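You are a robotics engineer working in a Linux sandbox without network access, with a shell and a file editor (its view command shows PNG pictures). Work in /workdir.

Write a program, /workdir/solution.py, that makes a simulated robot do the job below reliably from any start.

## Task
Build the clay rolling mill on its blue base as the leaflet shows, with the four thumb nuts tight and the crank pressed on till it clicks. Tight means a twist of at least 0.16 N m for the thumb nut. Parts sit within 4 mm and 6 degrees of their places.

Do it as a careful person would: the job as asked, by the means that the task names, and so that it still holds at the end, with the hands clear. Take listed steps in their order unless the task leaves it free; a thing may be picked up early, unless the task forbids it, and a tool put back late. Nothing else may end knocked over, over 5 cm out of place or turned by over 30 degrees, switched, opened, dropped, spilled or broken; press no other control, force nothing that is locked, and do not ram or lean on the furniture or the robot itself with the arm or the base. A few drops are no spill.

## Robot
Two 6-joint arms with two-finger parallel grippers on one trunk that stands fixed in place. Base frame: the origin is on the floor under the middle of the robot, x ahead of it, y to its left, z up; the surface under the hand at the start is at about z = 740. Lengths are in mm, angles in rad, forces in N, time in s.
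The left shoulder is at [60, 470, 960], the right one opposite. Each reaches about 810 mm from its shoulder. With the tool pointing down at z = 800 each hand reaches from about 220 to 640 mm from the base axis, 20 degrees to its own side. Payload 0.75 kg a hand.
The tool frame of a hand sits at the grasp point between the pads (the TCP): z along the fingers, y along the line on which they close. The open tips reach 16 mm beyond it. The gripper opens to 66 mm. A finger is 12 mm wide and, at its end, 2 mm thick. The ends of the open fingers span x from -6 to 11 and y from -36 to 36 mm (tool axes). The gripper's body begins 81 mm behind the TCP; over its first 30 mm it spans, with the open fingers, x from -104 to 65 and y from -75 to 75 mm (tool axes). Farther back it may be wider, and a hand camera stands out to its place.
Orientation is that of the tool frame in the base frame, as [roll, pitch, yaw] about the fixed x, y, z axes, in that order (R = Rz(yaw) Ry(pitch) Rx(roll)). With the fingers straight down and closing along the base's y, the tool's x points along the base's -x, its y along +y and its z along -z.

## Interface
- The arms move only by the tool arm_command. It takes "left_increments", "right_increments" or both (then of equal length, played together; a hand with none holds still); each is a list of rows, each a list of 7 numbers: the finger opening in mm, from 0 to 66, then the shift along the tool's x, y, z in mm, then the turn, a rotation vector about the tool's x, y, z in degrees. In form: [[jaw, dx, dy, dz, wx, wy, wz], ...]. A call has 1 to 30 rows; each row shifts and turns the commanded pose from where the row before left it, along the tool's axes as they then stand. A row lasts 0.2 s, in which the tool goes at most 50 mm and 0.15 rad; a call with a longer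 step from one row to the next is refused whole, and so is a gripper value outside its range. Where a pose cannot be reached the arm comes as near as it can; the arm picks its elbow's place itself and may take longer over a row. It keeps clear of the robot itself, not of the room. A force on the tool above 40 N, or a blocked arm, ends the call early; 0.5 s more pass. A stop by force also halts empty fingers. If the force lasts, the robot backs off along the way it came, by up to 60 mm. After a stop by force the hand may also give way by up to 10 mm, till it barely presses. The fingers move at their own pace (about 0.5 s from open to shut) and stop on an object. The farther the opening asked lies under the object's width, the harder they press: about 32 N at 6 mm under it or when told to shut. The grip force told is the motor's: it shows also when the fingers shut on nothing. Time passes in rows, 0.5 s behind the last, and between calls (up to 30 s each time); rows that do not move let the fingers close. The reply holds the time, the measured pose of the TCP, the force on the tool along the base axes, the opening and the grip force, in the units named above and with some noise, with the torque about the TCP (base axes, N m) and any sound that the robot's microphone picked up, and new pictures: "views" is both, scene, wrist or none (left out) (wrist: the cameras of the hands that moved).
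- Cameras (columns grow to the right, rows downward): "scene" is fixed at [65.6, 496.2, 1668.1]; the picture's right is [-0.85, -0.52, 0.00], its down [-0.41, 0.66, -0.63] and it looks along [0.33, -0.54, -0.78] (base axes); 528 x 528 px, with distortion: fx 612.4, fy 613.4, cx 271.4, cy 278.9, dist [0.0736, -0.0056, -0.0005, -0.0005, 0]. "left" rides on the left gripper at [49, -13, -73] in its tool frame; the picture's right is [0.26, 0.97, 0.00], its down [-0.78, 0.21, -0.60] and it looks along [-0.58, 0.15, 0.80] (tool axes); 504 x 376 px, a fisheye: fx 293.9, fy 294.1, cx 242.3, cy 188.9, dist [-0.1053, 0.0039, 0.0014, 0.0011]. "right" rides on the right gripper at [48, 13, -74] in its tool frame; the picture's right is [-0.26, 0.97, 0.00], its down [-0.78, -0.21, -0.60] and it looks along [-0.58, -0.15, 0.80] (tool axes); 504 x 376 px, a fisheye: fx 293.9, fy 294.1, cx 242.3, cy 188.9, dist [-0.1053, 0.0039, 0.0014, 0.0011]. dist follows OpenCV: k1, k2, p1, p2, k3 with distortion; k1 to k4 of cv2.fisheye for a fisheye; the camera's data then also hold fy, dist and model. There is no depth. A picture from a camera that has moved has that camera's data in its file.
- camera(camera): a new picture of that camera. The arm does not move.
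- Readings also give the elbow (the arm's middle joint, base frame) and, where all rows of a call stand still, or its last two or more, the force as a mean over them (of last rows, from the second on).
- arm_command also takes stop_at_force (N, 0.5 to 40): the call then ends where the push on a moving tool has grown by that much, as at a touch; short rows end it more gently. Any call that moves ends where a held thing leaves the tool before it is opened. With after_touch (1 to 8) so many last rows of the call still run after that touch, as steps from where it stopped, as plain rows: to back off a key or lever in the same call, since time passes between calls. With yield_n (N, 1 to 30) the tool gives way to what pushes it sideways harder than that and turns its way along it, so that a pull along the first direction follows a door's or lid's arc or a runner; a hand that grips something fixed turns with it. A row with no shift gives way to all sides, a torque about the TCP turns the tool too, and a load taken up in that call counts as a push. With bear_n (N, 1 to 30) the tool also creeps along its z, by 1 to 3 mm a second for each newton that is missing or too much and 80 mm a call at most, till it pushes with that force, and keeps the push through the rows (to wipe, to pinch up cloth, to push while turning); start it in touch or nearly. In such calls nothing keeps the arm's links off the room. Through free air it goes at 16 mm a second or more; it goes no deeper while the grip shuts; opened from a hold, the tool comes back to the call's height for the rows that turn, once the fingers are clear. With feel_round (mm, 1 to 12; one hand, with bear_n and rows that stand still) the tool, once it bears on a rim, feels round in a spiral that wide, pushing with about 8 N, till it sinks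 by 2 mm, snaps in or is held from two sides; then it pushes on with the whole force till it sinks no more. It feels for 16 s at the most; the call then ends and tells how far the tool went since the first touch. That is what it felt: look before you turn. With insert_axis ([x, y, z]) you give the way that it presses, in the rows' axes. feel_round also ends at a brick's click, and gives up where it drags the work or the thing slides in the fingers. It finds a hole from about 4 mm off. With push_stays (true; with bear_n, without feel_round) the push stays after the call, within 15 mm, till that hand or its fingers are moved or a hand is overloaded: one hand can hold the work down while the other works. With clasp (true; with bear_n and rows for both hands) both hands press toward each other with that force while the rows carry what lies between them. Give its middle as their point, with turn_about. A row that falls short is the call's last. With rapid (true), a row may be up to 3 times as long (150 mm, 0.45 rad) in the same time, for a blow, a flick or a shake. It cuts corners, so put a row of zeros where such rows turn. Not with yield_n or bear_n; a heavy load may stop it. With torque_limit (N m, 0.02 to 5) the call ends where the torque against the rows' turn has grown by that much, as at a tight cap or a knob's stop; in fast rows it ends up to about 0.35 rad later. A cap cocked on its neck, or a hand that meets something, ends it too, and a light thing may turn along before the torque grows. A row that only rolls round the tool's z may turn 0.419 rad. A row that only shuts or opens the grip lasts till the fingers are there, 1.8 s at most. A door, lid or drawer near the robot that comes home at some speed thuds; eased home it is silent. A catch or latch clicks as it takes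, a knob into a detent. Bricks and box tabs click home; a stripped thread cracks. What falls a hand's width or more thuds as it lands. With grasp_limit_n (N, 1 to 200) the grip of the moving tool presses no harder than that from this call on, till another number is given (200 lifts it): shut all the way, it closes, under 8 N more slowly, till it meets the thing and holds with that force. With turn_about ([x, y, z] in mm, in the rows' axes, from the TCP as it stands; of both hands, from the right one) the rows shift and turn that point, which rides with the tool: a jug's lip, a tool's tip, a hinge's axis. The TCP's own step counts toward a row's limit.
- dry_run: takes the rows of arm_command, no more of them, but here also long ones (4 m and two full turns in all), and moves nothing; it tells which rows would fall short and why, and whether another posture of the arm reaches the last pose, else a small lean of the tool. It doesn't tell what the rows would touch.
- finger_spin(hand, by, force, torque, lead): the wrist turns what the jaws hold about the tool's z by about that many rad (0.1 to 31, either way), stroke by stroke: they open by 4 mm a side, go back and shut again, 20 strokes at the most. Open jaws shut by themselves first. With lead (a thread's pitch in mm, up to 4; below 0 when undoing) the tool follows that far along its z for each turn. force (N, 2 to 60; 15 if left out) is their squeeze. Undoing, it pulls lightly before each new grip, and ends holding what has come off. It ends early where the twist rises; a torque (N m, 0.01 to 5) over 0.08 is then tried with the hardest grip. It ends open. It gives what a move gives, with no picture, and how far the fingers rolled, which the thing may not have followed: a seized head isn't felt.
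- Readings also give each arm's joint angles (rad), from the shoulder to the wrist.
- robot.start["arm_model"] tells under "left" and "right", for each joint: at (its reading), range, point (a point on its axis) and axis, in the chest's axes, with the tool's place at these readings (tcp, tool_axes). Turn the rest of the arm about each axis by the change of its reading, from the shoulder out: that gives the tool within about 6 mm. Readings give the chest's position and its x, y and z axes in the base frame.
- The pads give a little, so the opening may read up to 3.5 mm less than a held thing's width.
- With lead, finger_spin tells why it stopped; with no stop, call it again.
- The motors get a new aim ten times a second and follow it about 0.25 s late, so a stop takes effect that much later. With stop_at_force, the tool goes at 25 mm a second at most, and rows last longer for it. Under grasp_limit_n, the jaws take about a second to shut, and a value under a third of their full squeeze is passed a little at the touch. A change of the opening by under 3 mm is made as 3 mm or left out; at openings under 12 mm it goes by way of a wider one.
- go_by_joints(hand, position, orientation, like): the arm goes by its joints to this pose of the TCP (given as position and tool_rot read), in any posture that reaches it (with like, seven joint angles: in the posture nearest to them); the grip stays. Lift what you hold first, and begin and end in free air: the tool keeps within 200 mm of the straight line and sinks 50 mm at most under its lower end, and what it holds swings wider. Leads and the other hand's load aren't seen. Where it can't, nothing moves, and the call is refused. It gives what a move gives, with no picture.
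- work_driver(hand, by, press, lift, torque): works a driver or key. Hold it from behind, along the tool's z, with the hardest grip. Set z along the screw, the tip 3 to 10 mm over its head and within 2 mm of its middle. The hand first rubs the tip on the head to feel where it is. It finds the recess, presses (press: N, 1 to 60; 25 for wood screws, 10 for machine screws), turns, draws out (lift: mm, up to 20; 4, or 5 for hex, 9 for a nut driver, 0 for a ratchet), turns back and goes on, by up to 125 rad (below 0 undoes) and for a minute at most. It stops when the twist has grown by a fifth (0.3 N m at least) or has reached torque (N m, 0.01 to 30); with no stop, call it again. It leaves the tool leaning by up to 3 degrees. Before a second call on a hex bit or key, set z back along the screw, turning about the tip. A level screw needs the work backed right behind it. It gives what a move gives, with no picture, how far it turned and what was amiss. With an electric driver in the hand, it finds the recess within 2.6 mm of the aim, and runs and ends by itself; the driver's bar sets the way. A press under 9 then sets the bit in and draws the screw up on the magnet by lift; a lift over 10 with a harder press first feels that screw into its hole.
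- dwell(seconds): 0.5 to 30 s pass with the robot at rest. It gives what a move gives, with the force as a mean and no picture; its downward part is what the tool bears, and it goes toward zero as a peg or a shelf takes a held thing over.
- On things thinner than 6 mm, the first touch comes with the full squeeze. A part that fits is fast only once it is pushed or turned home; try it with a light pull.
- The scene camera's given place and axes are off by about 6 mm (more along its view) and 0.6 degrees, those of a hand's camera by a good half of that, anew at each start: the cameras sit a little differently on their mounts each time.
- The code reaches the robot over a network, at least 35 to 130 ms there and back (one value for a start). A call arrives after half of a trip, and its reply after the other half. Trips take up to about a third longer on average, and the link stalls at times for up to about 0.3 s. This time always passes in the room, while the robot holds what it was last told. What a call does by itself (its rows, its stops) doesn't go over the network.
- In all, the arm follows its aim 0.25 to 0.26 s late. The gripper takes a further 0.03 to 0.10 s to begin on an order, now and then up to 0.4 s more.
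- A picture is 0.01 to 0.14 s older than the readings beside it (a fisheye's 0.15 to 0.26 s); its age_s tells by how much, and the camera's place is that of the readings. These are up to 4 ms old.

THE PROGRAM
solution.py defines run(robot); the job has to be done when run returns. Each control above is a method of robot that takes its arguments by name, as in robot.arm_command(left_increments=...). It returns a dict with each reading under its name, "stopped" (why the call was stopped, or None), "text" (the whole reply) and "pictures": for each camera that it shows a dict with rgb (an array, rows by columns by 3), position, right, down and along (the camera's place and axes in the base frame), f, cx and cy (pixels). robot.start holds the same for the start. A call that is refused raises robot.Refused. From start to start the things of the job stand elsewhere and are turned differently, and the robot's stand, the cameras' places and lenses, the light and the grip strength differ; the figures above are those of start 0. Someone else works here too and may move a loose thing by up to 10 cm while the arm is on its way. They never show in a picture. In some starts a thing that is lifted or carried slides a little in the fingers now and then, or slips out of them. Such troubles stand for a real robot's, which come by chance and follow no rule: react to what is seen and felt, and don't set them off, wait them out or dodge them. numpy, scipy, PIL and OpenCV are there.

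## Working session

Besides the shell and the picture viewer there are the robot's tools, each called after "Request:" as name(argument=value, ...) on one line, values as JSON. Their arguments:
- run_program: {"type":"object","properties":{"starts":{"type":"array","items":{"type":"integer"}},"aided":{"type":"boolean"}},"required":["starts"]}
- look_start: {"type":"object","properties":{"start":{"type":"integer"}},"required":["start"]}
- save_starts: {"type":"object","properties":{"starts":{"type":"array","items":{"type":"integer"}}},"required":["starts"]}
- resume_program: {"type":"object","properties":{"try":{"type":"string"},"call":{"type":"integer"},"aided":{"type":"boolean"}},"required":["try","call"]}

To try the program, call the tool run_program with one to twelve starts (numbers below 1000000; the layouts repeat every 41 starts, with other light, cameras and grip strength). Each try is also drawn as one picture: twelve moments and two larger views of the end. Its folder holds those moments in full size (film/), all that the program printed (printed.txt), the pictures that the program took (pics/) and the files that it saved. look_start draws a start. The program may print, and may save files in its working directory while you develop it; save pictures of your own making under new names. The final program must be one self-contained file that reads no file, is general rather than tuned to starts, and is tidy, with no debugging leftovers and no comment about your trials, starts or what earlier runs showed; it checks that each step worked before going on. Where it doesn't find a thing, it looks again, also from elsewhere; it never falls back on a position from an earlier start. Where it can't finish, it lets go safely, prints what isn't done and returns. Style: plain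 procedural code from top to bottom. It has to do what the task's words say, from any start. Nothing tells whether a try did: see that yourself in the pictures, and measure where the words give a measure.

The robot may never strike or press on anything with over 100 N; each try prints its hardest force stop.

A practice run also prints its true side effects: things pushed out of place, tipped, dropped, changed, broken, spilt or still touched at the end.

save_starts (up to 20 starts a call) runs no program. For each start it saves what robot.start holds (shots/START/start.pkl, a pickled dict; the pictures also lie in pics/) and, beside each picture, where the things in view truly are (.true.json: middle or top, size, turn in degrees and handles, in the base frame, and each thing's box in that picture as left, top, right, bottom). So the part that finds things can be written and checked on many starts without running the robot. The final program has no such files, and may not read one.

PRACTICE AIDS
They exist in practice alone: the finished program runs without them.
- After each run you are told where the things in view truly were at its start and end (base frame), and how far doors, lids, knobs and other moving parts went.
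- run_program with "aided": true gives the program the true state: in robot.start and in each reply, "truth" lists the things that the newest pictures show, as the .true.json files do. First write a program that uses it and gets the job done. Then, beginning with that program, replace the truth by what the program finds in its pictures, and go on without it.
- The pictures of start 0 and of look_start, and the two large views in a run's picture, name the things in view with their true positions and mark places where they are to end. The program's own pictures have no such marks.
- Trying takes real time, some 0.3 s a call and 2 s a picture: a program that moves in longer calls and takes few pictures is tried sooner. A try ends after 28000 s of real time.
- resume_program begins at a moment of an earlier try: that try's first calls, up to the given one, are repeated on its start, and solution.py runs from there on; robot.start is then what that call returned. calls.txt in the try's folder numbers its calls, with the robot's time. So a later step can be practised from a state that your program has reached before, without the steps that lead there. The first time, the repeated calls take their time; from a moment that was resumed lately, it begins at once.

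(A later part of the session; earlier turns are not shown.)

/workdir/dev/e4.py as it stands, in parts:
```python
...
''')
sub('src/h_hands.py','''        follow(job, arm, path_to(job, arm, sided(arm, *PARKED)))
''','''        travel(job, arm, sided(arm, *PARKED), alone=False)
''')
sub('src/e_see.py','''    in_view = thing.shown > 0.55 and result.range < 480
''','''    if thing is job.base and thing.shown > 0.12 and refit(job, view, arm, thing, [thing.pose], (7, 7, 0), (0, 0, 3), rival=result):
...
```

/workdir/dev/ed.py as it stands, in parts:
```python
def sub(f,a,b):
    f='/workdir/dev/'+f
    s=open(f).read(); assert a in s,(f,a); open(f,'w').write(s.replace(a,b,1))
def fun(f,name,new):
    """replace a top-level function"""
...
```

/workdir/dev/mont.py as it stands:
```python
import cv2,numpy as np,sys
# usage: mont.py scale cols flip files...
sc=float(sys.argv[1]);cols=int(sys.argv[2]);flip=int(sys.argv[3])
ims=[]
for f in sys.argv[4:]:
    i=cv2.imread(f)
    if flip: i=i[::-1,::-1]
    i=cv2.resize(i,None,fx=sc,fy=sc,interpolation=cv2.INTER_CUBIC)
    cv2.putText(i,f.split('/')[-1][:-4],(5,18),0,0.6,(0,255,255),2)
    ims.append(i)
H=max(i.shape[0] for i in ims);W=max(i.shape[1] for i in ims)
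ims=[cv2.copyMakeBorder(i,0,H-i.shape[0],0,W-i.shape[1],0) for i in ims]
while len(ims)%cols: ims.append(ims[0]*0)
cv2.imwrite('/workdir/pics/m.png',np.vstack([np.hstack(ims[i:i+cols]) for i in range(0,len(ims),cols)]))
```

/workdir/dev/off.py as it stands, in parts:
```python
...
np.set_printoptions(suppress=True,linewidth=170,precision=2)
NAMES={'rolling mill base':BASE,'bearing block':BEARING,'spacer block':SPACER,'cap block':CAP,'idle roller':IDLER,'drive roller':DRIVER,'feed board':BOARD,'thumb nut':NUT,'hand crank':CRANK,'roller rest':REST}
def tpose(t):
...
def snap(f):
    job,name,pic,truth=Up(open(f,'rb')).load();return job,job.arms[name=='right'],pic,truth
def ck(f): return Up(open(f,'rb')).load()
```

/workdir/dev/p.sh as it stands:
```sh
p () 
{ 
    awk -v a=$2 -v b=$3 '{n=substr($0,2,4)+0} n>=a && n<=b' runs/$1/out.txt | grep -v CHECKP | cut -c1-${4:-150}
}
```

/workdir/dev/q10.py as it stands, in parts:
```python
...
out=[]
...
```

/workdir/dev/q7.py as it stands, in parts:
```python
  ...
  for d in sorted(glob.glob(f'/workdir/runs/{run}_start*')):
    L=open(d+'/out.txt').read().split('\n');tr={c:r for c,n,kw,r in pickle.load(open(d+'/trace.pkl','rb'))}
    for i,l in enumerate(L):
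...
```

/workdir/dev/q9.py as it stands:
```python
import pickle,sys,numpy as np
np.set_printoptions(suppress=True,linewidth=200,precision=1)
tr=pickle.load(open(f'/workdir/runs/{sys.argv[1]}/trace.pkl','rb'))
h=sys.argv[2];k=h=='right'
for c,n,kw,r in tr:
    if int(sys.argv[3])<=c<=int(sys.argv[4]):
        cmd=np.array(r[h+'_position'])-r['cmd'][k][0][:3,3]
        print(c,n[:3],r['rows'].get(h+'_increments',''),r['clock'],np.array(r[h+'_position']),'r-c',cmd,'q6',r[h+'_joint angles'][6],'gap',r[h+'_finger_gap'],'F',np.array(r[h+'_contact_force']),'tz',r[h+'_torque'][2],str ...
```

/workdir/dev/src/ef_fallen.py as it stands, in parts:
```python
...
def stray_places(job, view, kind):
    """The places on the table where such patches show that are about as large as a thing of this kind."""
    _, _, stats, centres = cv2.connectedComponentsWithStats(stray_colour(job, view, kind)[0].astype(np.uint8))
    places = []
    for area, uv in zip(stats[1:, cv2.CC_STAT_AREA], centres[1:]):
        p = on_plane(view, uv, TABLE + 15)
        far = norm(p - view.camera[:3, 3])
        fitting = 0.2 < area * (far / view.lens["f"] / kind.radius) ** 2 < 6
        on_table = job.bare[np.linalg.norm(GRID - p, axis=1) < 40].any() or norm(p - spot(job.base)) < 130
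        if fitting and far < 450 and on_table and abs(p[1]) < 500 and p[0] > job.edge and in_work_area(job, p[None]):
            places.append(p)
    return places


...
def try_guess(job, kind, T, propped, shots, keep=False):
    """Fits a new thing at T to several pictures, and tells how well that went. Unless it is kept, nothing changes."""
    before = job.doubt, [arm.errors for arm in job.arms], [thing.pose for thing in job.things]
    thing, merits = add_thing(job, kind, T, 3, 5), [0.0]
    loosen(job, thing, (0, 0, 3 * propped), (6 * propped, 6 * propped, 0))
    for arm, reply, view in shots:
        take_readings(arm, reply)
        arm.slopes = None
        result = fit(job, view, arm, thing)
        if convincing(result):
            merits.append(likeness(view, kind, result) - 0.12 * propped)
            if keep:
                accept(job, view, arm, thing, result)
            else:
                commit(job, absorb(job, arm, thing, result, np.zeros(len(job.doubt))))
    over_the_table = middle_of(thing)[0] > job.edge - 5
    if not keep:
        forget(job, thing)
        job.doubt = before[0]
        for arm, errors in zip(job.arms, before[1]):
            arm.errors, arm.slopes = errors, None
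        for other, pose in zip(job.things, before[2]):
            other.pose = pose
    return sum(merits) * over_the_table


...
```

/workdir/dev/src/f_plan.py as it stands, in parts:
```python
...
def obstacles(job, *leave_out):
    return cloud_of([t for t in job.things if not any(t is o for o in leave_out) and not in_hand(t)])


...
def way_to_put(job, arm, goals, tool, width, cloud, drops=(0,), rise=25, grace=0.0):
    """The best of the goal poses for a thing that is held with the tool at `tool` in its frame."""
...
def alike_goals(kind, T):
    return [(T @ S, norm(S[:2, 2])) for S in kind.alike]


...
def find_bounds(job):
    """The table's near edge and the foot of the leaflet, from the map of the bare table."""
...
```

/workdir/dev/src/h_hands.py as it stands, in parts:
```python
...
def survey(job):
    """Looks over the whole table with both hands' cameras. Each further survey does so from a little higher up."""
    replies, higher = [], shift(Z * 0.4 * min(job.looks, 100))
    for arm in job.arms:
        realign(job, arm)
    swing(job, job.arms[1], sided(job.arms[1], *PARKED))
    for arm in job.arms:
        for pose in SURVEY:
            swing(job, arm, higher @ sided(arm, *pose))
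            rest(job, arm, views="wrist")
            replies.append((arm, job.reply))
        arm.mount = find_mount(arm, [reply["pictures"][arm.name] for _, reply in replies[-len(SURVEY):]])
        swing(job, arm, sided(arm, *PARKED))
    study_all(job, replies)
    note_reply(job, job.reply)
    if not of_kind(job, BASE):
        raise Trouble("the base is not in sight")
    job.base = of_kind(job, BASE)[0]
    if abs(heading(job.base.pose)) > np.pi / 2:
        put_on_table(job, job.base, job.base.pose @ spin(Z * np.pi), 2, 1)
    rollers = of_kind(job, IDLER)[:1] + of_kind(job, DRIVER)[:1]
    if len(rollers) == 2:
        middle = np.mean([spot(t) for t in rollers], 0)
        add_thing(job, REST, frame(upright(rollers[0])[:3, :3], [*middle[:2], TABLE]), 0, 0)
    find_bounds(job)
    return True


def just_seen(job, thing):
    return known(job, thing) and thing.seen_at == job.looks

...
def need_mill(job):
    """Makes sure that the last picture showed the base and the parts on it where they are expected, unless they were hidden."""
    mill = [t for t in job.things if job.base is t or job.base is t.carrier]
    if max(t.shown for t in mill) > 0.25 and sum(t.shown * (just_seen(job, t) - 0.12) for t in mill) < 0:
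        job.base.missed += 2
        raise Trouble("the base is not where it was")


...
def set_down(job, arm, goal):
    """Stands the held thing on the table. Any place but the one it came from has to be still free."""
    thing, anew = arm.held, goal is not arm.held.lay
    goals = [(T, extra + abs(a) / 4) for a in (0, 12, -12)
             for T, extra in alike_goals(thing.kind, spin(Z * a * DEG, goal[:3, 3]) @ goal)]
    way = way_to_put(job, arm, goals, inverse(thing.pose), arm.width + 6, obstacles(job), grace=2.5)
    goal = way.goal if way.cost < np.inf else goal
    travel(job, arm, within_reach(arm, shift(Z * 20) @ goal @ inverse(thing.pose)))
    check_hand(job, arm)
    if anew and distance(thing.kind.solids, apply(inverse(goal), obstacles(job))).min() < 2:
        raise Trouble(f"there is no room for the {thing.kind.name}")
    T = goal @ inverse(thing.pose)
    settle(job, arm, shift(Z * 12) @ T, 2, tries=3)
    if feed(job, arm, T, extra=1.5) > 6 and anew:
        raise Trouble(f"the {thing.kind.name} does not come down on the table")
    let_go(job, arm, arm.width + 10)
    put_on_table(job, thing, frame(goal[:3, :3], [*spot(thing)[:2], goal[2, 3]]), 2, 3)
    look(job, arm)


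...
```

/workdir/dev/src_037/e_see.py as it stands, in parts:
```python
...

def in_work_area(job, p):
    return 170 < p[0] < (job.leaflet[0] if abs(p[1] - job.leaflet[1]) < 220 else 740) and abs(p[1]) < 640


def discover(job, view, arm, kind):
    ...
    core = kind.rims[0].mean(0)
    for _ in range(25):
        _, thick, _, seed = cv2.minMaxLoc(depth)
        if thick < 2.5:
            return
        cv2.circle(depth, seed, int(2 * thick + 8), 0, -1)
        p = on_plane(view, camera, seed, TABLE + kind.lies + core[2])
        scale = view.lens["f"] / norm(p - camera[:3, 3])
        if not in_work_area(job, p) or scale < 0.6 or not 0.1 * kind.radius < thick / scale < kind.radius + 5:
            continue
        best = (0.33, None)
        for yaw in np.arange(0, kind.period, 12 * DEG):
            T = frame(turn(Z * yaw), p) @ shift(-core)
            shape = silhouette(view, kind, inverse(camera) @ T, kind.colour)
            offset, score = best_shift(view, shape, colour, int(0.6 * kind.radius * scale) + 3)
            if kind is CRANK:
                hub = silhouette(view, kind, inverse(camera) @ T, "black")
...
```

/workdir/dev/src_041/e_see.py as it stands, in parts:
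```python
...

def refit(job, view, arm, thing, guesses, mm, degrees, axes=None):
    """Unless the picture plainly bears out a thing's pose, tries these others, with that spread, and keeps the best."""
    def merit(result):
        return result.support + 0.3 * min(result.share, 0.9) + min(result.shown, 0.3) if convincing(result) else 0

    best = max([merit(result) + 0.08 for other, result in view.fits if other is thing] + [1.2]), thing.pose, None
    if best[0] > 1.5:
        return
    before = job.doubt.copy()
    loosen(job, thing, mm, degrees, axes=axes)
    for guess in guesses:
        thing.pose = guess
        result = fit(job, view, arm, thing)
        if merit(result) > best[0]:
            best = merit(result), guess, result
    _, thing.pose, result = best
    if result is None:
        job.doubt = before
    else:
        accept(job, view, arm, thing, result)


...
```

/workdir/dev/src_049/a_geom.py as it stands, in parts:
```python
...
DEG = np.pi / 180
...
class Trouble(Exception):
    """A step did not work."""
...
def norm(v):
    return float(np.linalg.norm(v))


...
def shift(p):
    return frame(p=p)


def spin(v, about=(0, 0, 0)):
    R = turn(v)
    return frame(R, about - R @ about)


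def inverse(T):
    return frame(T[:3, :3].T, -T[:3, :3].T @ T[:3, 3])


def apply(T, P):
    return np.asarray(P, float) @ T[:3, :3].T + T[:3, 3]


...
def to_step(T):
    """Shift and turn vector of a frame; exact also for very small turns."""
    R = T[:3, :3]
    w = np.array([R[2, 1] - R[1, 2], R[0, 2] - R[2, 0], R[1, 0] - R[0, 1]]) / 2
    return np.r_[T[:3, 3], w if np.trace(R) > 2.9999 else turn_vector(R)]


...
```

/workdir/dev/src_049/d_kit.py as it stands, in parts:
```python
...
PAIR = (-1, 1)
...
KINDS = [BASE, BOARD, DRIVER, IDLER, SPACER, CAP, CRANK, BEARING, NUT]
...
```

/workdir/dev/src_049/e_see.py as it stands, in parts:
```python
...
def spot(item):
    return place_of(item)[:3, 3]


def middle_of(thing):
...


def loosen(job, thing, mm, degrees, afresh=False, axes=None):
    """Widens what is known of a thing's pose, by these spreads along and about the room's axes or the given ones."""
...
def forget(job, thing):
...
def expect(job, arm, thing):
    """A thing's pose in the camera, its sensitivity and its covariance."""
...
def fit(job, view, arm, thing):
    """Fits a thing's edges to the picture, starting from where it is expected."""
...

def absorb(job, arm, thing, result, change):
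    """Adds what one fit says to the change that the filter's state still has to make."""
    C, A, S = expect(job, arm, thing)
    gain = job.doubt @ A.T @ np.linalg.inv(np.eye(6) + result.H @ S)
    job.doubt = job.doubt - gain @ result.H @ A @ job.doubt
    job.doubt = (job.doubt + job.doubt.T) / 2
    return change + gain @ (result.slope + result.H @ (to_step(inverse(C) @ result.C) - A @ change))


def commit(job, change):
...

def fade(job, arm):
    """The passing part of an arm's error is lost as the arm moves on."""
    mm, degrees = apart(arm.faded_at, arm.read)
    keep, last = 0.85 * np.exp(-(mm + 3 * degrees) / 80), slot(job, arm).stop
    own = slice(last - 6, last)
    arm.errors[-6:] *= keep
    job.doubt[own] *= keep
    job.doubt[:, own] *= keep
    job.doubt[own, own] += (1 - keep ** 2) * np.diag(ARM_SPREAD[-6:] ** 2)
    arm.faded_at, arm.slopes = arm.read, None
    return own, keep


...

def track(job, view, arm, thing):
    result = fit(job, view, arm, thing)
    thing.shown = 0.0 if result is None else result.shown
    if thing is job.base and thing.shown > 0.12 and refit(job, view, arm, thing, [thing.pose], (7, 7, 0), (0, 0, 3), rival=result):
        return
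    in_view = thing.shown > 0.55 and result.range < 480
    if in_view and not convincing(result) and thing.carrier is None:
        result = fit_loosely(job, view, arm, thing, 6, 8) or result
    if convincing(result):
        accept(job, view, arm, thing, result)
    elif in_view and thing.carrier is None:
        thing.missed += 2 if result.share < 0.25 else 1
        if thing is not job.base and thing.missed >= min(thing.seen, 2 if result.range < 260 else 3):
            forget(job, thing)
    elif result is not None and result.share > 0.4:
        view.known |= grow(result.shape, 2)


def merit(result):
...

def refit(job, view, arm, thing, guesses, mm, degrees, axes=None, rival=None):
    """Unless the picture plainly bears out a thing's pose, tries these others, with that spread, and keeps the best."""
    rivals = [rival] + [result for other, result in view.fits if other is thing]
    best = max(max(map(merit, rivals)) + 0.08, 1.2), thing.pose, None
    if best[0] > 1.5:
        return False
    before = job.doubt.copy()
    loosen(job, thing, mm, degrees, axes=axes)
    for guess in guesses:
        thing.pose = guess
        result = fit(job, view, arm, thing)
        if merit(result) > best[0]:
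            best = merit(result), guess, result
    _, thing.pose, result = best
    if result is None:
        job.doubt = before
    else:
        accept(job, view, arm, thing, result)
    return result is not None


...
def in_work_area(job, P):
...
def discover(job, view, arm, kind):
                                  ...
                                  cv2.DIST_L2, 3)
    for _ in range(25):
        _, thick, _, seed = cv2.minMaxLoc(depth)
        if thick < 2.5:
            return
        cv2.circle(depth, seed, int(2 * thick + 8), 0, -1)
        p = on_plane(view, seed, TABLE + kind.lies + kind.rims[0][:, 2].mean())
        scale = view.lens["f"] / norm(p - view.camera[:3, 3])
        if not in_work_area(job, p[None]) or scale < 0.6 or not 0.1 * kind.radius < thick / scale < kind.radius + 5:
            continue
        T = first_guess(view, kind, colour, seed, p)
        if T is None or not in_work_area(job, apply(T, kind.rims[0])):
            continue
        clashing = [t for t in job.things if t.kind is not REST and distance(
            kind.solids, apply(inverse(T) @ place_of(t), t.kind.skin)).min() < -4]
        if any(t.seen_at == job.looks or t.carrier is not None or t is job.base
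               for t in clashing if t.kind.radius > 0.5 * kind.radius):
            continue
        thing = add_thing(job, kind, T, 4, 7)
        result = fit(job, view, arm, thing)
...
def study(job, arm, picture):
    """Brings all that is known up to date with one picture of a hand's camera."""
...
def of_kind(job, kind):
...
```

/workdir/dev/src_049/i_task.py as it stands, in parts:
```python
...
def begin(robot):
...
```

View /workdir/pics/m.png

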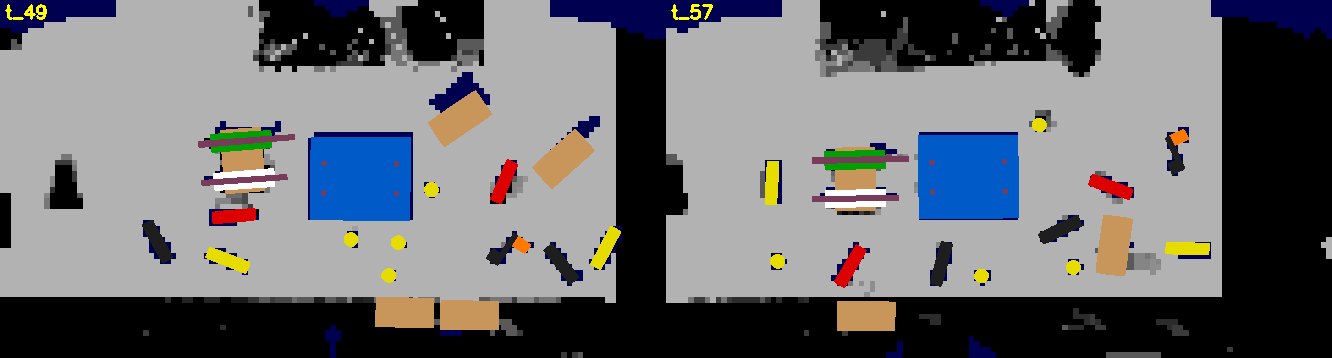

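```bash
cd /workdir/dev && ls ../runs/053_start57/pics | head -4; head -c 600 ../runs/053_start57/pics/$(ls ../runs/053_start57/pics | grep json | sed -n 5p); echo; python3 - <<'EOF'
from ed import *
f='src/e_see.py'
fun(f,'in_work_area','''def in_work_area(job, p):
    """Whether a place is over the table, and not on the leaflet, which shows the parts too."""
    return job.edge < p[0] < (job.leaflet[0] + 20 if abs(p[1] - job.leaflet[1]) < 220 else 760) and abs(p[1]) < 620
''')
sub(f,'if not in_work_area(job, p[None]) or scale < 0.6 or','if not in_work_area(job, p) or scale < 0.6 or')
sub(f,'if T is None or not in_work_area(job, apply(T, kind.rims[0])):','if T is None or not in_work_area(job, T[:3, 3]):')
sub('src/ef_fallen.py','and p[0] > job.edge and in_work_area(job, p[None])','and in_work_area(job, p)')
sub('src/ef_fallen.py','over_the_table = middle_of(thing)[0] > job.edge - 5','over_the_table = in_work_area(job, middle_of(thing))')
sub('src/h_hands.py','''    find_bounds(job)
    return True''','''    find_bounds(job)
    for thing in job.things:
        if not in_work_area(job, spot(thing)):
            forget(job, thing)
    job.last_place.clear()
    return True''')
sub('src/h_hands.py','''    goals = [(T, extra + abs(a) / 4) for a in (0, 12, -12)
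             for T, extra in alike_goals(thing.kind, spin(Z * a * DEG, goal[:3, 3]) @ goal)]
    way = way_to_put(job, arm, goals, inverse(thing.pose), arm.width + 6, obstacles(job), grace=2.5)
    goal = way.goal if way.cost < np.inf else goal
''','''    shifts = [0 * X] + [s * 10 * axis for s, axis in product(PAIR, (X, Y)) if anew]
    goals = [(T, extra + abs(a) / 4 + norm(v) / 2) for a, v in product((0, 12, -12), shifts)
             for T, extra in alike_goals(thing.kind, shift(v) @ spin(Z * a * DEG, goal[:3, 3]) @ goal)]
    way = way_to_put(job, arm, goals, inverse(thing.pose), arm.width + 6, obstacles(job), grace=2.5)
    if way.cost == np.inf and anew:
        raise Trouble(f"the {thing.kind.name} cannot be set down as it is held")
    goal = way.goal if way.cost < np.inf else goal
''')
EOF
grep -n "in_work_area" src/*.py | cut -c1-120
```

```text
000_left.json
000_left.png
000_right.json
000_right.png
{"position": [344.3, 153.7, 1035.0], "right": [0.5735, 0.8189, -0.0224], "down": [0.6208, -0.4166, 0.6641], "along": [0.5345, -0.3948, -0.7473], "f": 293.9, "cx": 242.3, "cy": 188.9, "fy": 294.1, "dist": [-0.1053, 0.0039, 0.0014, 0.0011], "model": "fisheye", "age_s": 0.211}
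src/e_see.py:465:def in_work_area(job, p):
src/e_see.py:497:        if not in_work_area(job, p) or scale < 0.6 or not 0.1 * kind.radius < thick / scale < kind.radi
src/e_see.py:500:        if T is None or not in_work_area(job, T[:3, 3]):
src/ef_fallen.py:24:        if fitting and far < 450 and on_table and abs(p[1]) < 500 and in_work_area(job, p):
src/ef_fallen.py:82:    over_the_table = in_work_area(job, middle_of(thing))
src/h_hands.py:76:        if not in_work_area(job, spot(thing)):
```

```bash
cd /workdir/dev && ls ../runs/053_start57/pics | sed -n '5,12p' | tr '\n' ' '; cat > sv.py <<'EOF'
exec(open('/workdir/dev/off.py').read())
from PIL import Image
def offline_survey(run):
    d=f'/workdir/runs/{run}';tr=pickle.load(open(d+'/trace.pkl','rb'))
    old=ck(sorted(glob.glob(d+'/ck_*.pkl'),key=lambda f:int(f.split('_')[-1][:-4]))[0])
    job=begin(Record(start={**tr[0][3],'arm_model':pickle.load(open('/workdir/dev/model.pkl','rb'))}))
    for a,o in zip(job.arms,old.arms): a.shoulder,a.links,a.mount=o.shoulder,o.links,o.mount
    pics=sorted(f for f in glob.glob(d+'/pics/*.json') if not f.endswith('true.json') and '/000_' not in f)[:18]
    shots=[r for c,n,kw,r in tr if kw.get('views')=='wrist'][:18];replies=[]
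    for f,r in zip(pics,shots):
        name=f[:-5].split('_')[-1];pic=json.load(open(f));pic['rgb']=np.array(Image.open(f[:-4]+'png').convert('RGB'))
        replies.append((job.arms[name=='right'],{**r,'pictures':{name:pic}}))
    global realign,swing,rest,find_mount
    it=iter(replies)
    realign=swing=lambda *a:0
    def rest(job,arm,**k): job.reply=next(it)[1]
    find_mount=lambda arm,p:arm.mount
    survey(job);return job,old
for run in sys.argv[1:]:
    job,old=offline_survey(run)
    f=lambda j:{k.name:[(spot(t)[:2].round().tolist(),t.seen) for t in of_kind(j,k)] for k in KINDS if len(of_kind(j,k))!=k.count}
    print(run,job.edge,int(job.leaflet[0]),'new',f(job),'| old',{k:len(v) for k,v in f(old).items()},flush=True)
EOF
python3 - <<'EOF'
import pickle,glob
f=glob.glob('/workdir/shots/*/start.pkl')[0];pickle.dump(pickle.load(open(f,'rb'))['arm_model'],open('/workdir/dev/model.pkl','wb'))
EOF
export OMP_NUM_THREADS=1; cd ../runs; (python3 ../dev/sv.py 052_start* 049_start3[28] > /tmp/a.txt 2>&1 &); timeout 560 python3 ../dev/sv.py 053_start* 2>&1 | cut -c1-220; cut -c1-220 /tmp/a.txt
```

```text
000_scene.json 000_scene.png 006_left.json 006_left.png 008_left.json 008_left.png 011_left.json 011_left.png 053_start49 255.0 675 new {} | old {'feed board': 4}
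053_start50 255.0 675 new {} | old {'feed board': 3}
053_start51 255.0 655 new {} | old {'feed board': 4}
053_start52 255.0 685 new {} | old {}
053_start53 255.0 685 new {} | old {'feed board': 4}
053_start54 255.0 665 new {} | old {}
053_start55 255.0 665 new {} | old {'feed board': 5}
053_start56 305.0 725 new {} | old {}
053_start57 255.0 675 new {} | old {}
053_start58 255.0 675 new {} | old {'feed board': 4}
053_start59 245.0 685 new {} | old {'feed board': 4}
053_start60 255.0 675 new {} | old {'feed board': 3}
052_start41 255.0 665 new {} | old {'feed board': 3}
052_start42 295.0 715 new {} | old {}
052_start43 255.0 675 new {} | old {'feed board': 4}
052_start44 245.0 665 new {} | old {}
052_start45 255.0 675 new {} | old {'feed board': 4}
052_start46 305.0 695 new {} | old {}
052_start47 245.0 665 new {} | old {'feed board': 4}
052_start48 245.0 665 new {} | old {'feed board': 3}
049_start32 255.0 685 new {} | old {'feed board': 4}
049_start38 305.0 725 new {} | old {'feed board': 1}
```

```bash
cd /workdir && . dev/p.sh; p 053_start54 768 806 128 | cut -c1-128 | tail -32; p 053_start56 255 278 130 | grep -E "take|feed \[|refit|HELD" | sed 's/look.*HELD/HELD/' | cut -c1-130
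```

```text
[ 772]       settle [-0.4  0.2 -0.9] [-0.4  0.6 -0. ] F [ 0.2 -1.1 -9.3]
[ 775]       feed [372.7 -45.1 882.1] miss [-3.6 -1.7 -1.4] [-0.8  0.9  0.1] F [16.4 19.7 12.4]
[ 775]       tighten right seat:thumb nut[ 27.  -66.2 113. ] 7.0
[ 776]         roll False 145.1 tz -0.02
[ 777]         roll True 147.2 tz 0.03
[ 778]         roll True 150.1 tz 0.09
[ 779]         roll True 153.2 tz 0.14
[ 780]         roll True 156.0 tz 0.15
[ 781]         roll True 159.4 tz 0.13
[ 782]         roll True 161.4 tz 0.24
[ 783]         roll True 164.8 tz 0.23
[ 784]         roll True 167.9 tz 0.23
[ 785]           !! arm_command stopped: None | heard: thud
[ 785]         grip r 37 gap 37.4 force 0.0
[ 788]         roll True -160.6 tz -0.01
[ 789]         look r gap37.4 bas66:0.8/0.8/s3.9 fee93:0.9/0.8/s3.3 cap70:0.7/0.7/s3.8
[ 792]         settle [ 0.7 -0.3  3. ] [ 0.1 -0.3  0. ] F [-1.3 -2.2  0.9]
[ 793]         settle [ 0.6 -0.7 -0.4] [ 0.1 -0.2 -0. ] F [2.7 4.  6.1]
[ 795]         grip r 0 gap 0.0 force 23.6
[ 796]         grip r 37 gap 37.1 force 0.0
[ 798]       look r gap37.1 bas66:0.6/0.8/s1.9 fee93:0.9/0.7/s1.9 cap70:0.8/0.6/s2.4
[ 802]       look r gap66.1 dri77:0.7/0.6/s1.8 cap70:1.0/0.8/s2.4
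[ 805]       look r gap66.1 bas66:0.8/0.9/s3.9 cap70:1.0/1.0/s2.6
[ 805]       FORGET thumb nut#74@[367. -45. 853.]
[ 805]       TROUBLE the thumb nut does not sit in its place
[ 805] fill_seat seat:thumb nut[ 27.  -66.2 113. ]
[ 805]   examine  [363.1 -82.7 749.2]
[ 256]       HELD  [-4.9  0.5 83.5]
[ 256]       refit feed board [0.2 8.9 2.1 7.  0.1 0. ] 0.83
[ 259]       HELD  [ 1.5  0.7 77.1]
[ 266]       feed [437.2 -68.1 818.5] miss [-0.5  0.3 -0.6] [-0.2  0.2  0.1] F [3.4 1.5 7.9]
[ 269]       feed [442.2 -63.1 817. ] miss [ 2.5 -1.6 -2.2] [-0.1 -0.5 -0.4] F [-23.9 -15.9  11.6]
[ 272]       feed [438.4 -65.7 812.5] miss [1.5 0.1 1.4] [-0.  -0.3  0. ] F [-17.7 -11.3   9.1]
[ 275]       feed [433.6 -69.  809.2] miss [ 0.2  0.3 -0.9] [-0.1  0.1 -0.1] F [-13.2  -9.2   5.6]
[ 276]       HELD  [ 3.2  0.8 77.1]
[ 276]       refit feed board [  0.6  -9.5   7.5 -12.7  -0.1   0.5] 0.93
```

```bash
cd /workdir && . dev/p.sh; p 053_start54 750 772 200 | sed 's/look.*HELD/HELD/'| cut -c1-128; python3 dev/q9.py 053_start54 right 771 778 | cut -c1-120;  p 053_start56 243 256 130 | grep -E "take|grip" ; python3 dev/mont.py 0.55 3 0 $(ls runs/053_start54/v07[67]*.jpg | tail -2) runs/053_start54/v0789.jpg runs/053_start56/v0256.jpg runs/053_start56/v0259.jpg runs/053_start56/v0276.jpg
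```

```text
[ 751]     look r gap39.4 bas66:0.8/1.0/s0.7 thu74:0.9/1.0/s0.7
[ 752]     settle [-0.8 -0.2  0.3] [-0.2 -0.1 -0. ] F [-9.4 -7.1  2.8]
[ 756]     settle [ 0.  -0.8  0.4] [0.3 0.1 0.2] F [-1.9 -1.5 -9. ]
[ 757]     grip r 0 gap 24.4 force 32.6
[ 759]       refit base [-5.  -4.   0.  -0.   0.   3.4] 0.89
[ 759]     HELD  [ 0.9 -0.  19.9]
[ 759]     fit_part right seat:thumb nut[ 27.  -66.2 113. ]
[ 762]       HELD  [ 1.  -0.  19.9]
[ 763]       settle [-0.1  0.4  0.2] [ 0.1 -0.2 -0.2] F [3.1 3.  6. ]
[ 764]         refit base [10.8  1.3  0.   0.  -0.  -2.7] 0.88
[ 764]       HELD  [ 1.1 -0.  19.8]
[ 772]       settle [-0.4  0.2 -0.9] [-0.4  0.6 -0. ] F [ 0.2 -1.1 -9.3]
771 arm 1 1120.3 [372.4 -47.5 883.6] r-c [ -2.8  -6.3 -31. ] q6 0.182 gap 24.4 F [ 2.9  1.8 -7. ] tz 0.02 
772 arm 1 1121.1 [372.8 -46.7 887.4] r-c [ -2.6  -6.6 -31.8] q6 0.182 gap 24.4 F [ 0.2 -1.1 -9.3] tz 0.01 
773 arm 5 1122.7 [374.4 -43.2 882.2] r-c [ 0.  -2.5 -4.1] q6 0.182 gap 24.4 F [ -9.3 -15.3   1. ] tz -0.03 
774 arm 1 1123.5 [375.4 -44.2 880.9] r-c [2.6 2.  0.3] q6 0.182 gap 24.4 F [12.6 16.2  9.6] tz -0.12 
775 arm 1 1124.2 [376.1 -44.6 879.9] r-c [6.8 2.2 2.1] q6 0.182 gap 24.4 F [16.4 19.7 12.4] tz -0.15 
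776 arm 7 1126.4 [372.6 -56.4 875.8] r-c [ 3.3 -9.6 -2. ] q6 2.531 gap 24.4 F [-1.7 -3.  -0.8] tz -0.02 stopped in row 7
777 arm 1 1127.2 [372.7 -55.6 875.7] r-c [ 0.1  0.8 -0.1] q6 2.569 gap 24.4 F [5.  7.3 4.6] tz 0.03 
778 arm 1 1128.0 [372.4 -55.8 875.7] r-c [-0.2  0.6 -0.1] q6 2.618 gap 24.4 F [2.8 4.1 4.3] tz 0.09 
[ 251]     grip r 0 gap 51.1 force 32.5
```

View /workdir/pics/m.png

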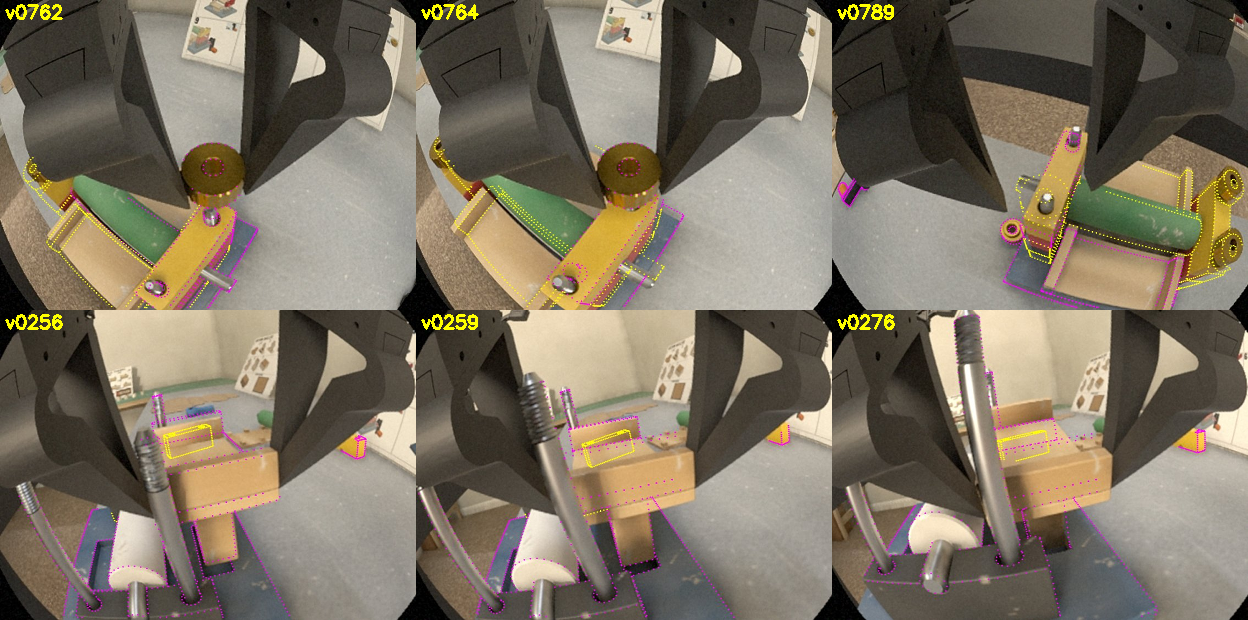

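```bash
cd /workdir/dev && python3 - <<'EOF'
from ed import *
f='src/e_see.py'
sub(f,'''def track(job, view, arm, thing):
    result = fit(job, view, arm, thing)
    thing.shown = 0.0 if result is None else result.shown
    if thing is job.base and thing.shown > 0.12 and refit(job, view, arm, thing, [thing.pose], (7, 7, 0), (0, 0, 3), rival=result):
        return
''','''def mill_of(job):
    return [t for t in job.things if job.base is t or job.base is t.carrier]


def mill_merit(job, view, arm):
    """How well the picture bears out the base and the parts on it."""
    results = [fit(job, view, arm, t) for t in mill_of(job)]
    return sum(merit(r) * r.shown for r in results if r is not None)


def fit_base(job, view, arm):
    """Fits the base, and tries whether it has been shifted a little. The parts on it have to bear that out."""
    result, before = fit(job, view, arm, job.base), remember(job)
    if result is None or result.shown < 0.12 or merit(result) > 1.42:
        return result
    loosen(job, job.base, (7, 7, 0), (0, 0, 3))
    shifted, loosened = fit(job, view, arm, job.base), remember(job)
    if merit(shifted) > max(merit(result) + 0.08, 1.2):
        commit(job, absorb(job, arm, job.base, shifted))
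        if_shifted = mill_merit(job, view, arm)
        restore(job, before)
        if if_shifted > mill_merit(job, view, arm):
            result, before = shifted, loosened
    restore(job, before)
    return result


def track(job, view, arm, thing):
    result = fit_base(job, view, arm) if thing is job.base else fit(job, view, arm, thing)
    thing.shown = 0.0 if result is None else result.shown
''')
sub(f,'''def refit(job, view, arm, thing, guesses, mm, degrees, axes=None, rival=None):''','''def refit(job, view, arm, thing, guesses, mm, degrees, axes=None):''')
sub(f,'''    rivals = [rival] + [result for other, result in view.fits if other is thing]
    best = max(max(map(merit, rivals)) + 0.08, 1.2), thing.pose, None
''','''    best = max([1.2] + [merit(result) + 0.08 for other, result in view.fits if other is thing]), thing.pose, None
''')
sub(f,'''def absorb(job, arm, thing, result, change):
    """Adds what one fit says to the change that the filter's state still has to make."""
    C, A, S = expect(job, arm, thing)
''','''def absorb(job, arm, thing, result, change=0):
    """Adds what one fit says to the change that the filter's state still has to make."""
    C, A, S = expect(job, arm, thing)
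    change = change + np.zeros(len(job.doubt))
''')
sub(f,'absorb(job, arm, thing, result, np.zeros(len(job.doubt)))','absorb(job, arm, thing, result)')
sub(f,'''def fade(job, arm):''','''def remember(job):
    return job.doubt.copy(), [arm.errors.copy() for arm in job.arms], [(thing, thing.pose) for thing in job.things]


def restore(job, state):
    job.doubt, job.things = state[0].copy(), [thing for thing, _ in state[2]]
    for arm, errors in zip(job.arms, state[1]):
        arm.errors, arm.slopes = errors.copy(), None
    for thing, pose in state[2]:
        thing.pose = pose


def fade(job, arm):''')
f='src/ef_fallen.py'
sub(f,'absorb(job, arm, thing, result, np.zeros(len(job.doubt)))','absorb(job, arm, thing, result)')
sub(f,'''    before = job.doubt, [arm.errors for arm in job.arms], [thing.pose for thing in job.things]
''','''    before = remember(job)
''')
sub(f,'''        forget(job, thing)
        job.doubt = before[0]
        for arm, errors in zip(job.arms, before[1]):
            arm.errors, arm.slopes = errors, None
        for other, pose in zip(job.things, before[2]):
            other.pose = pose
''','''        restore(job, before)
''')
sub('src/h_hands.py','''    mill = [t for t in job.things if job.base is t or job.base is t.carrier]
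''','''    mill = mill_of(job)
''')
EOF
cat > rb.py <<'EOF'
exec(open('/workdir/dev/off.py').read())
import re
LOG=[]
_mm=mill_merit
def mill_merit(*a):
    m=_mm(*a);LOG.append(round(m,2));return m
def tb(tr):
    b=[t for t in tr if t['name']=='rolling mill base'];return np.r_[b[0]['centre'][:2],b[0]['yaw']] if b else None
for d in sys.argv[1:]:
    S=sorted(glob.glob(d+'/s*.pkl'))
    for l in open(d+'/out.txt'):
        if 'refit base' not in l: continue
        n=int(l[1:5]);f=f'{d}/s{n:04d}.pkl';job,arm,pic,tr=snap(f);now=tb(tr);prev=None
        for g in S[:S.index(f)][::-1][:8]:
            prev=tb(snap(g)[3])
            if prev is not None: break
        LOG.clear();p=job.base.pose;study(job,arm,pic)
        print(d[-11:],n,'old',re.sub(r'\s+',' ',l.split('refit base')[1])[:36],'| parts',len(mill_of(job))-1,LOG,'new',(to_step(inverse(p)@job.base.pose)/[1,1,1,DEG,DEG,DEG])[[0,1,5]].round(1),'true',None if now is None or prev is None else (now-prev).round(1))
EOF
export OMP_NUM_THREADS=1; cd ../runs; grep -c "refit base" 049*/out.txt 052*/out.txt 053*/out.txt | awk -F: '{s+=$2} END {print s}'; python3 ../dev/rb.py 049* 052* 053* 2>&1 | cut -c1-150 | head -50
```

```text
28
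049_start19 106 old  [ 0.3 -0.4 -0. 0. -0. 0.6] 1.00  | parts 0 [np.float64(0.21), np.float64(0.19)] new [ 0.1 -0.3  0.5] true [0. 0. 0.]
049_start19 184 old  [ 0.7 -0.9 0. -0. -0. 0.2] 0.95  | parts 1 [np.float64(0.24), np.float64(0.23)] new [ 0.1 -0.9  0.2] true [0. 0. 0.]
049_start32 223 old  [ 0. -5.7 -0. -0. -0. 0.3] 0.84  | parts 2 [np.float64(0.17), np.float64(0.38)] new [-0.1 -0.2  0. ] true None
049_start32 295 old  [ 0. 5.8 0. -0. -0. -0.1] 0.95  | parts 3 [np.float64(2.22), np.float64(2.0)] new [ 0.1  5.  -0.1] true [0. 0. 0.]
049_start32 574 old  [ 3. -1.4 -0. -0. 0. -0.7] 0.84  | parts 10 [np.float64(0.18), np.float64(0.18)] new [-0.1  0.  -0. ] true [0. 0. 0.]
052_start44 200 old  [ 0.9 3.5 0. 0. -0. 0.3] 0.90  | parts 2 [np.float64(1.08), np.float64(1.05)] new [0.1 2.7 0.1] true None
052_start44 830 old  [ 0.2 -1.8 0. -0. 0. 0.8] 0.91  | parts 13 [np.float64(0.62), np.float64(0.81)] new [-0.1 -0.3  0. ] true [0. 0. 0.]
052_start46 138 old  [ 2. -3. 0. -0.1 -0. 1.5] 0.94  | parts 0 [np.float64(1.1), np.float64(0.0)] new [ 1.9 -3.1  1.6] true [0. 0. 0.]
052_start46 147 old  [ 1.4 -8.4 -0. -0. 0. -0.4] 0.91  | parts 0 [np.float64(0.25), np.float64(0.24)] new [ 1.3 -8.  -0.4] true None
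052_start46 157 old  [-2. 8.3 0. 0. -0. 0.6] 0.98  | parts 0 [np.float64(0.83), np.float64(0.0)] new [-1.1  8.5  0.5] true [0. 0. 0.]
052_start47 606 old  [ 0.7 9.8 -0. -0. 0. -1.2] 0.94  | parts 11 [np.float64(0.4), np.float64(0.27)] new [ 1.5  8.4 -1. ] true None
052_start47 624 old  [-0.2 -6.2 0. -0. 0. 1.3] 0.93  | parts 11 [np.float64(4.0), np.float64(1.44)] new [-0.2 -6.1  1.1] true None
053_start49 654 old  [-2.5 1.3 -0. -0. -0. 0.9] 0.94  | parts 8 [np.float64(0.74), np.float64(1.1)] new [ 0.   0.2 -0.1] true None
053_start49 739 old  [ 0.4 0.5 0. 0. -0. 0.4] 0.84  | parts 10 [np.float64(1.01), np.float64(1.01)] new [1.  0.1 0.4] true None
053_start51 249 old  [ 0. -4. 0. -0. -0. 1.] 0.87  | parts 3 [np.float64(0.44), np.float64(0.41)] new [ 0.4 -2.5  0.7] true None
053_start52 607 old  [-1.7 1.8 0. 0. -0. 0.9] 0.88  | parts 11 [np.float64(0.66), np.float64(1.08)] new [-0.2  0.2 -0.1] true [0. 0. 0.]
053_start54 759 old  [-5. -4. 0. -0. 0. 3.4] 0.89  | parts 12 [np.float64(0.27), np.float64(0.3)] new [-0.  0.  0.] true [0. 0. 0.]
053_start54 764 old  [10.8 1.3 0. 0. -0. -2.7] 0.88  | parts 12 [np.float64(1.04), np.float64(1.78)] new [ 0.4  0.3 -0.3] true [0. 0. 0.]
053_start54 861 old  [-9.6 -8.7 -0.4 -0.1 -0. 4.9] 0.81  | parts 12 [] new [0.3 0.1 0.1] true [0. 0. 0.]
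053_start54 875 old  [ 6.4 5.3 -0. 0. -0. -4.1] 1.00  | parts 12 [np.float64(0.23), np.float64(0.22)] new [ 6.5  5.2 -4. ] true [0. 0. 0.]
053_start56 244 old  [ 2.7 -5.4 0. -0. -0. 0.3] 0.78  | parts 3 [np.float64(0.33), np.float64(0.31)] new [ 1.9 -4.6  0.3] true None
053_start56 560 old  [ 0.4 -4.5 0. -0. -0. 0.8] 0.94  | parts 9 [np.float64(0.24), np.float64(0.19)] new [ 0.3 -4.6  0.9] true [0. 0. 0.]
053_start56 618 old  [ 1.2 3.7 -0. 0. -0. -0.6] 0.78  | parts 10 [np.float64(6.53), np.float64(5.47)] new [ 0.9  3.9 -0.3] true [0. 0. 0.]
053_start57 1109 old  [-4.2 -3.8 -0. -0. 0. 2.9] 1.00  | parts 13 [np.float64(0.35), np.float64(0.38)] new [-0. -0.  0.] true [0. 0. 0.]
053_start57 1118 old  [ 4.1 3.8 0. 0. -0. -3.3] 0.92  | parts 13 [np.float64(4.27), np.float64(0.66)] new [ 4.2  4.  -3.1] true [0. 0. 0.]
053_start58 244 old  [ 2. -4.5 0. -0. -0. 0. ] 1.00  | parts 4 [np.float64(0.23), np.float64(0.22)] new [ 0.7 -3.4  0.2] true None
053_start58 648 old  [ -0. -15.1 -0. -0. -0. 0. ] 0.94  | parts 11 [np.float64(0.29), np.float64(0.22)] new [  0.  -15.7   0. ] true [0. 0. 0.]
053_start58 669 old  [-0.7 13.6 -0. -0. -0. 0.2] 0.89  | parts 11 [np.float64(4.52), np.float64(1.14)] new [-0.7 13.  -0.1] true [0. 0. 0.]
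```

```bash
cd /workdir && wc -l dev/src/*.py && cat dev/mk.sh && cp -r dev/src dev/src_053b && grep -n "def fit_base" -A48 dev/src/e_see.py
```

```text
    93 dev/src/a_geom.py
    85 dev/src/b_kin.py
   188 dev/src/c_move.py
   129 dev/src/d_kit.py
   657 dev/src/e_see.py
   102 dev/src/ef_fallen.py
   346 dev/src/f_plan.py
   165 dev/src/g_order.py
   257 dev/src/h_hands.py
   411 dev/src/i_task.py
  2433 total
#!/bin/bash
# mk.sh [try call [experiment.py]]
cd /workdir/dev; cat src/[a-y]*.py tail.py > ../solution.py
if [ -n "$1" ] && [ "$1" != "-" ]; then echo "RESUME=('$1',$2)" >> ../solution.py; else echo "RESUME=None" >> ../solution.py; fi
if [ -n "$3" ]; then cat $3 >> ../solution.py; fi
python3 -m py_compile ../solution.py
440:def fit_base(job, view, arm):
441-    """Fits the base, and tries whether it has been shifted a little. The parts on it have to bear that out."""
442-    result, before = fit(job, view, arm, job.base), remember(job)
443-    if result is None or result.shown < 0.12 or merit(result) > 1.42:
444-        return result
445-    loosen(job, job.base, (7, 7, 0), (0, 0, 3))
446-    shifted, loosened = fit(job, view, arm, job.base), remember(job)
447-    if merit(shifted) > max(merit(result) + 0.08, 1.2):
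448-        commit(job, absorb(job, arm, job.base, shifted))
449-        if_shifted = mill_merit(job, view, arm)
450-        restore(job, before)
451-        if if_shifted > mill_merit(job, view, arm):
452-            result, before = shifted, loosened
453-    restore(job, before)
454-    return result
455-
456-
457-def track(job, view, arm, thing):
458-    result = fit_base(job, view, arm) if thing is job.base else fit(job, view, arm, thing)
459-    thing.shown = 0.0 if result is None else result.shown
460-    in_view = thing.shown > 0.55 and result.range < 480
461-    if in_view and not convincing(result) and thing.carrier is None:
462-        result = fit_loosely(job, view, arm, thing, 6, 8) or result
463-    if convincing(result):
464-        accept(job, view, arm, thing, result)
465-    elif in_view and thing.carrier is None:
466-        thing.missed += 2 if result.share < 0.25 else 1
467-        if thing is not job.base and thing.missed >= min(thing.seen, 2 if result.range < 260 else 3):
468-            forget(job, thing)
469-    elif result is not None and result.share > 0.4:
470-        view.known |= grow(result.shape, 2)
471-
472-
473-def merit(result):
474-    return result.support + 0.3 * min(result.share, 0.9) + min(result.shown, 0.3) if convincing(result) else 0
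475-
476-
477-def refit(job, view, arm, thing, guesses, mm, degrees, axes=None):
478-    """Unless the picture plainly bears out a thing's pose, tries these others, with that spread, and keeps the best."""
479-    best = max([1.2] + [merit(result) + 0.08 for other, result in view.fits if other is thing]), thing.pose, None
480-    if best[0] > 1.5:
481-        return False
482-    before = job.doubt.copy()
483-    loosen(job, thing, mm, degrees, axes=axes)
484-    for guess in guesses:
485-        thing.pose = guess
486-        result = fit(job, view, arm, thing)
487-        if merit(result) > best[0]:
488-            best = merit(result), guess, result
```

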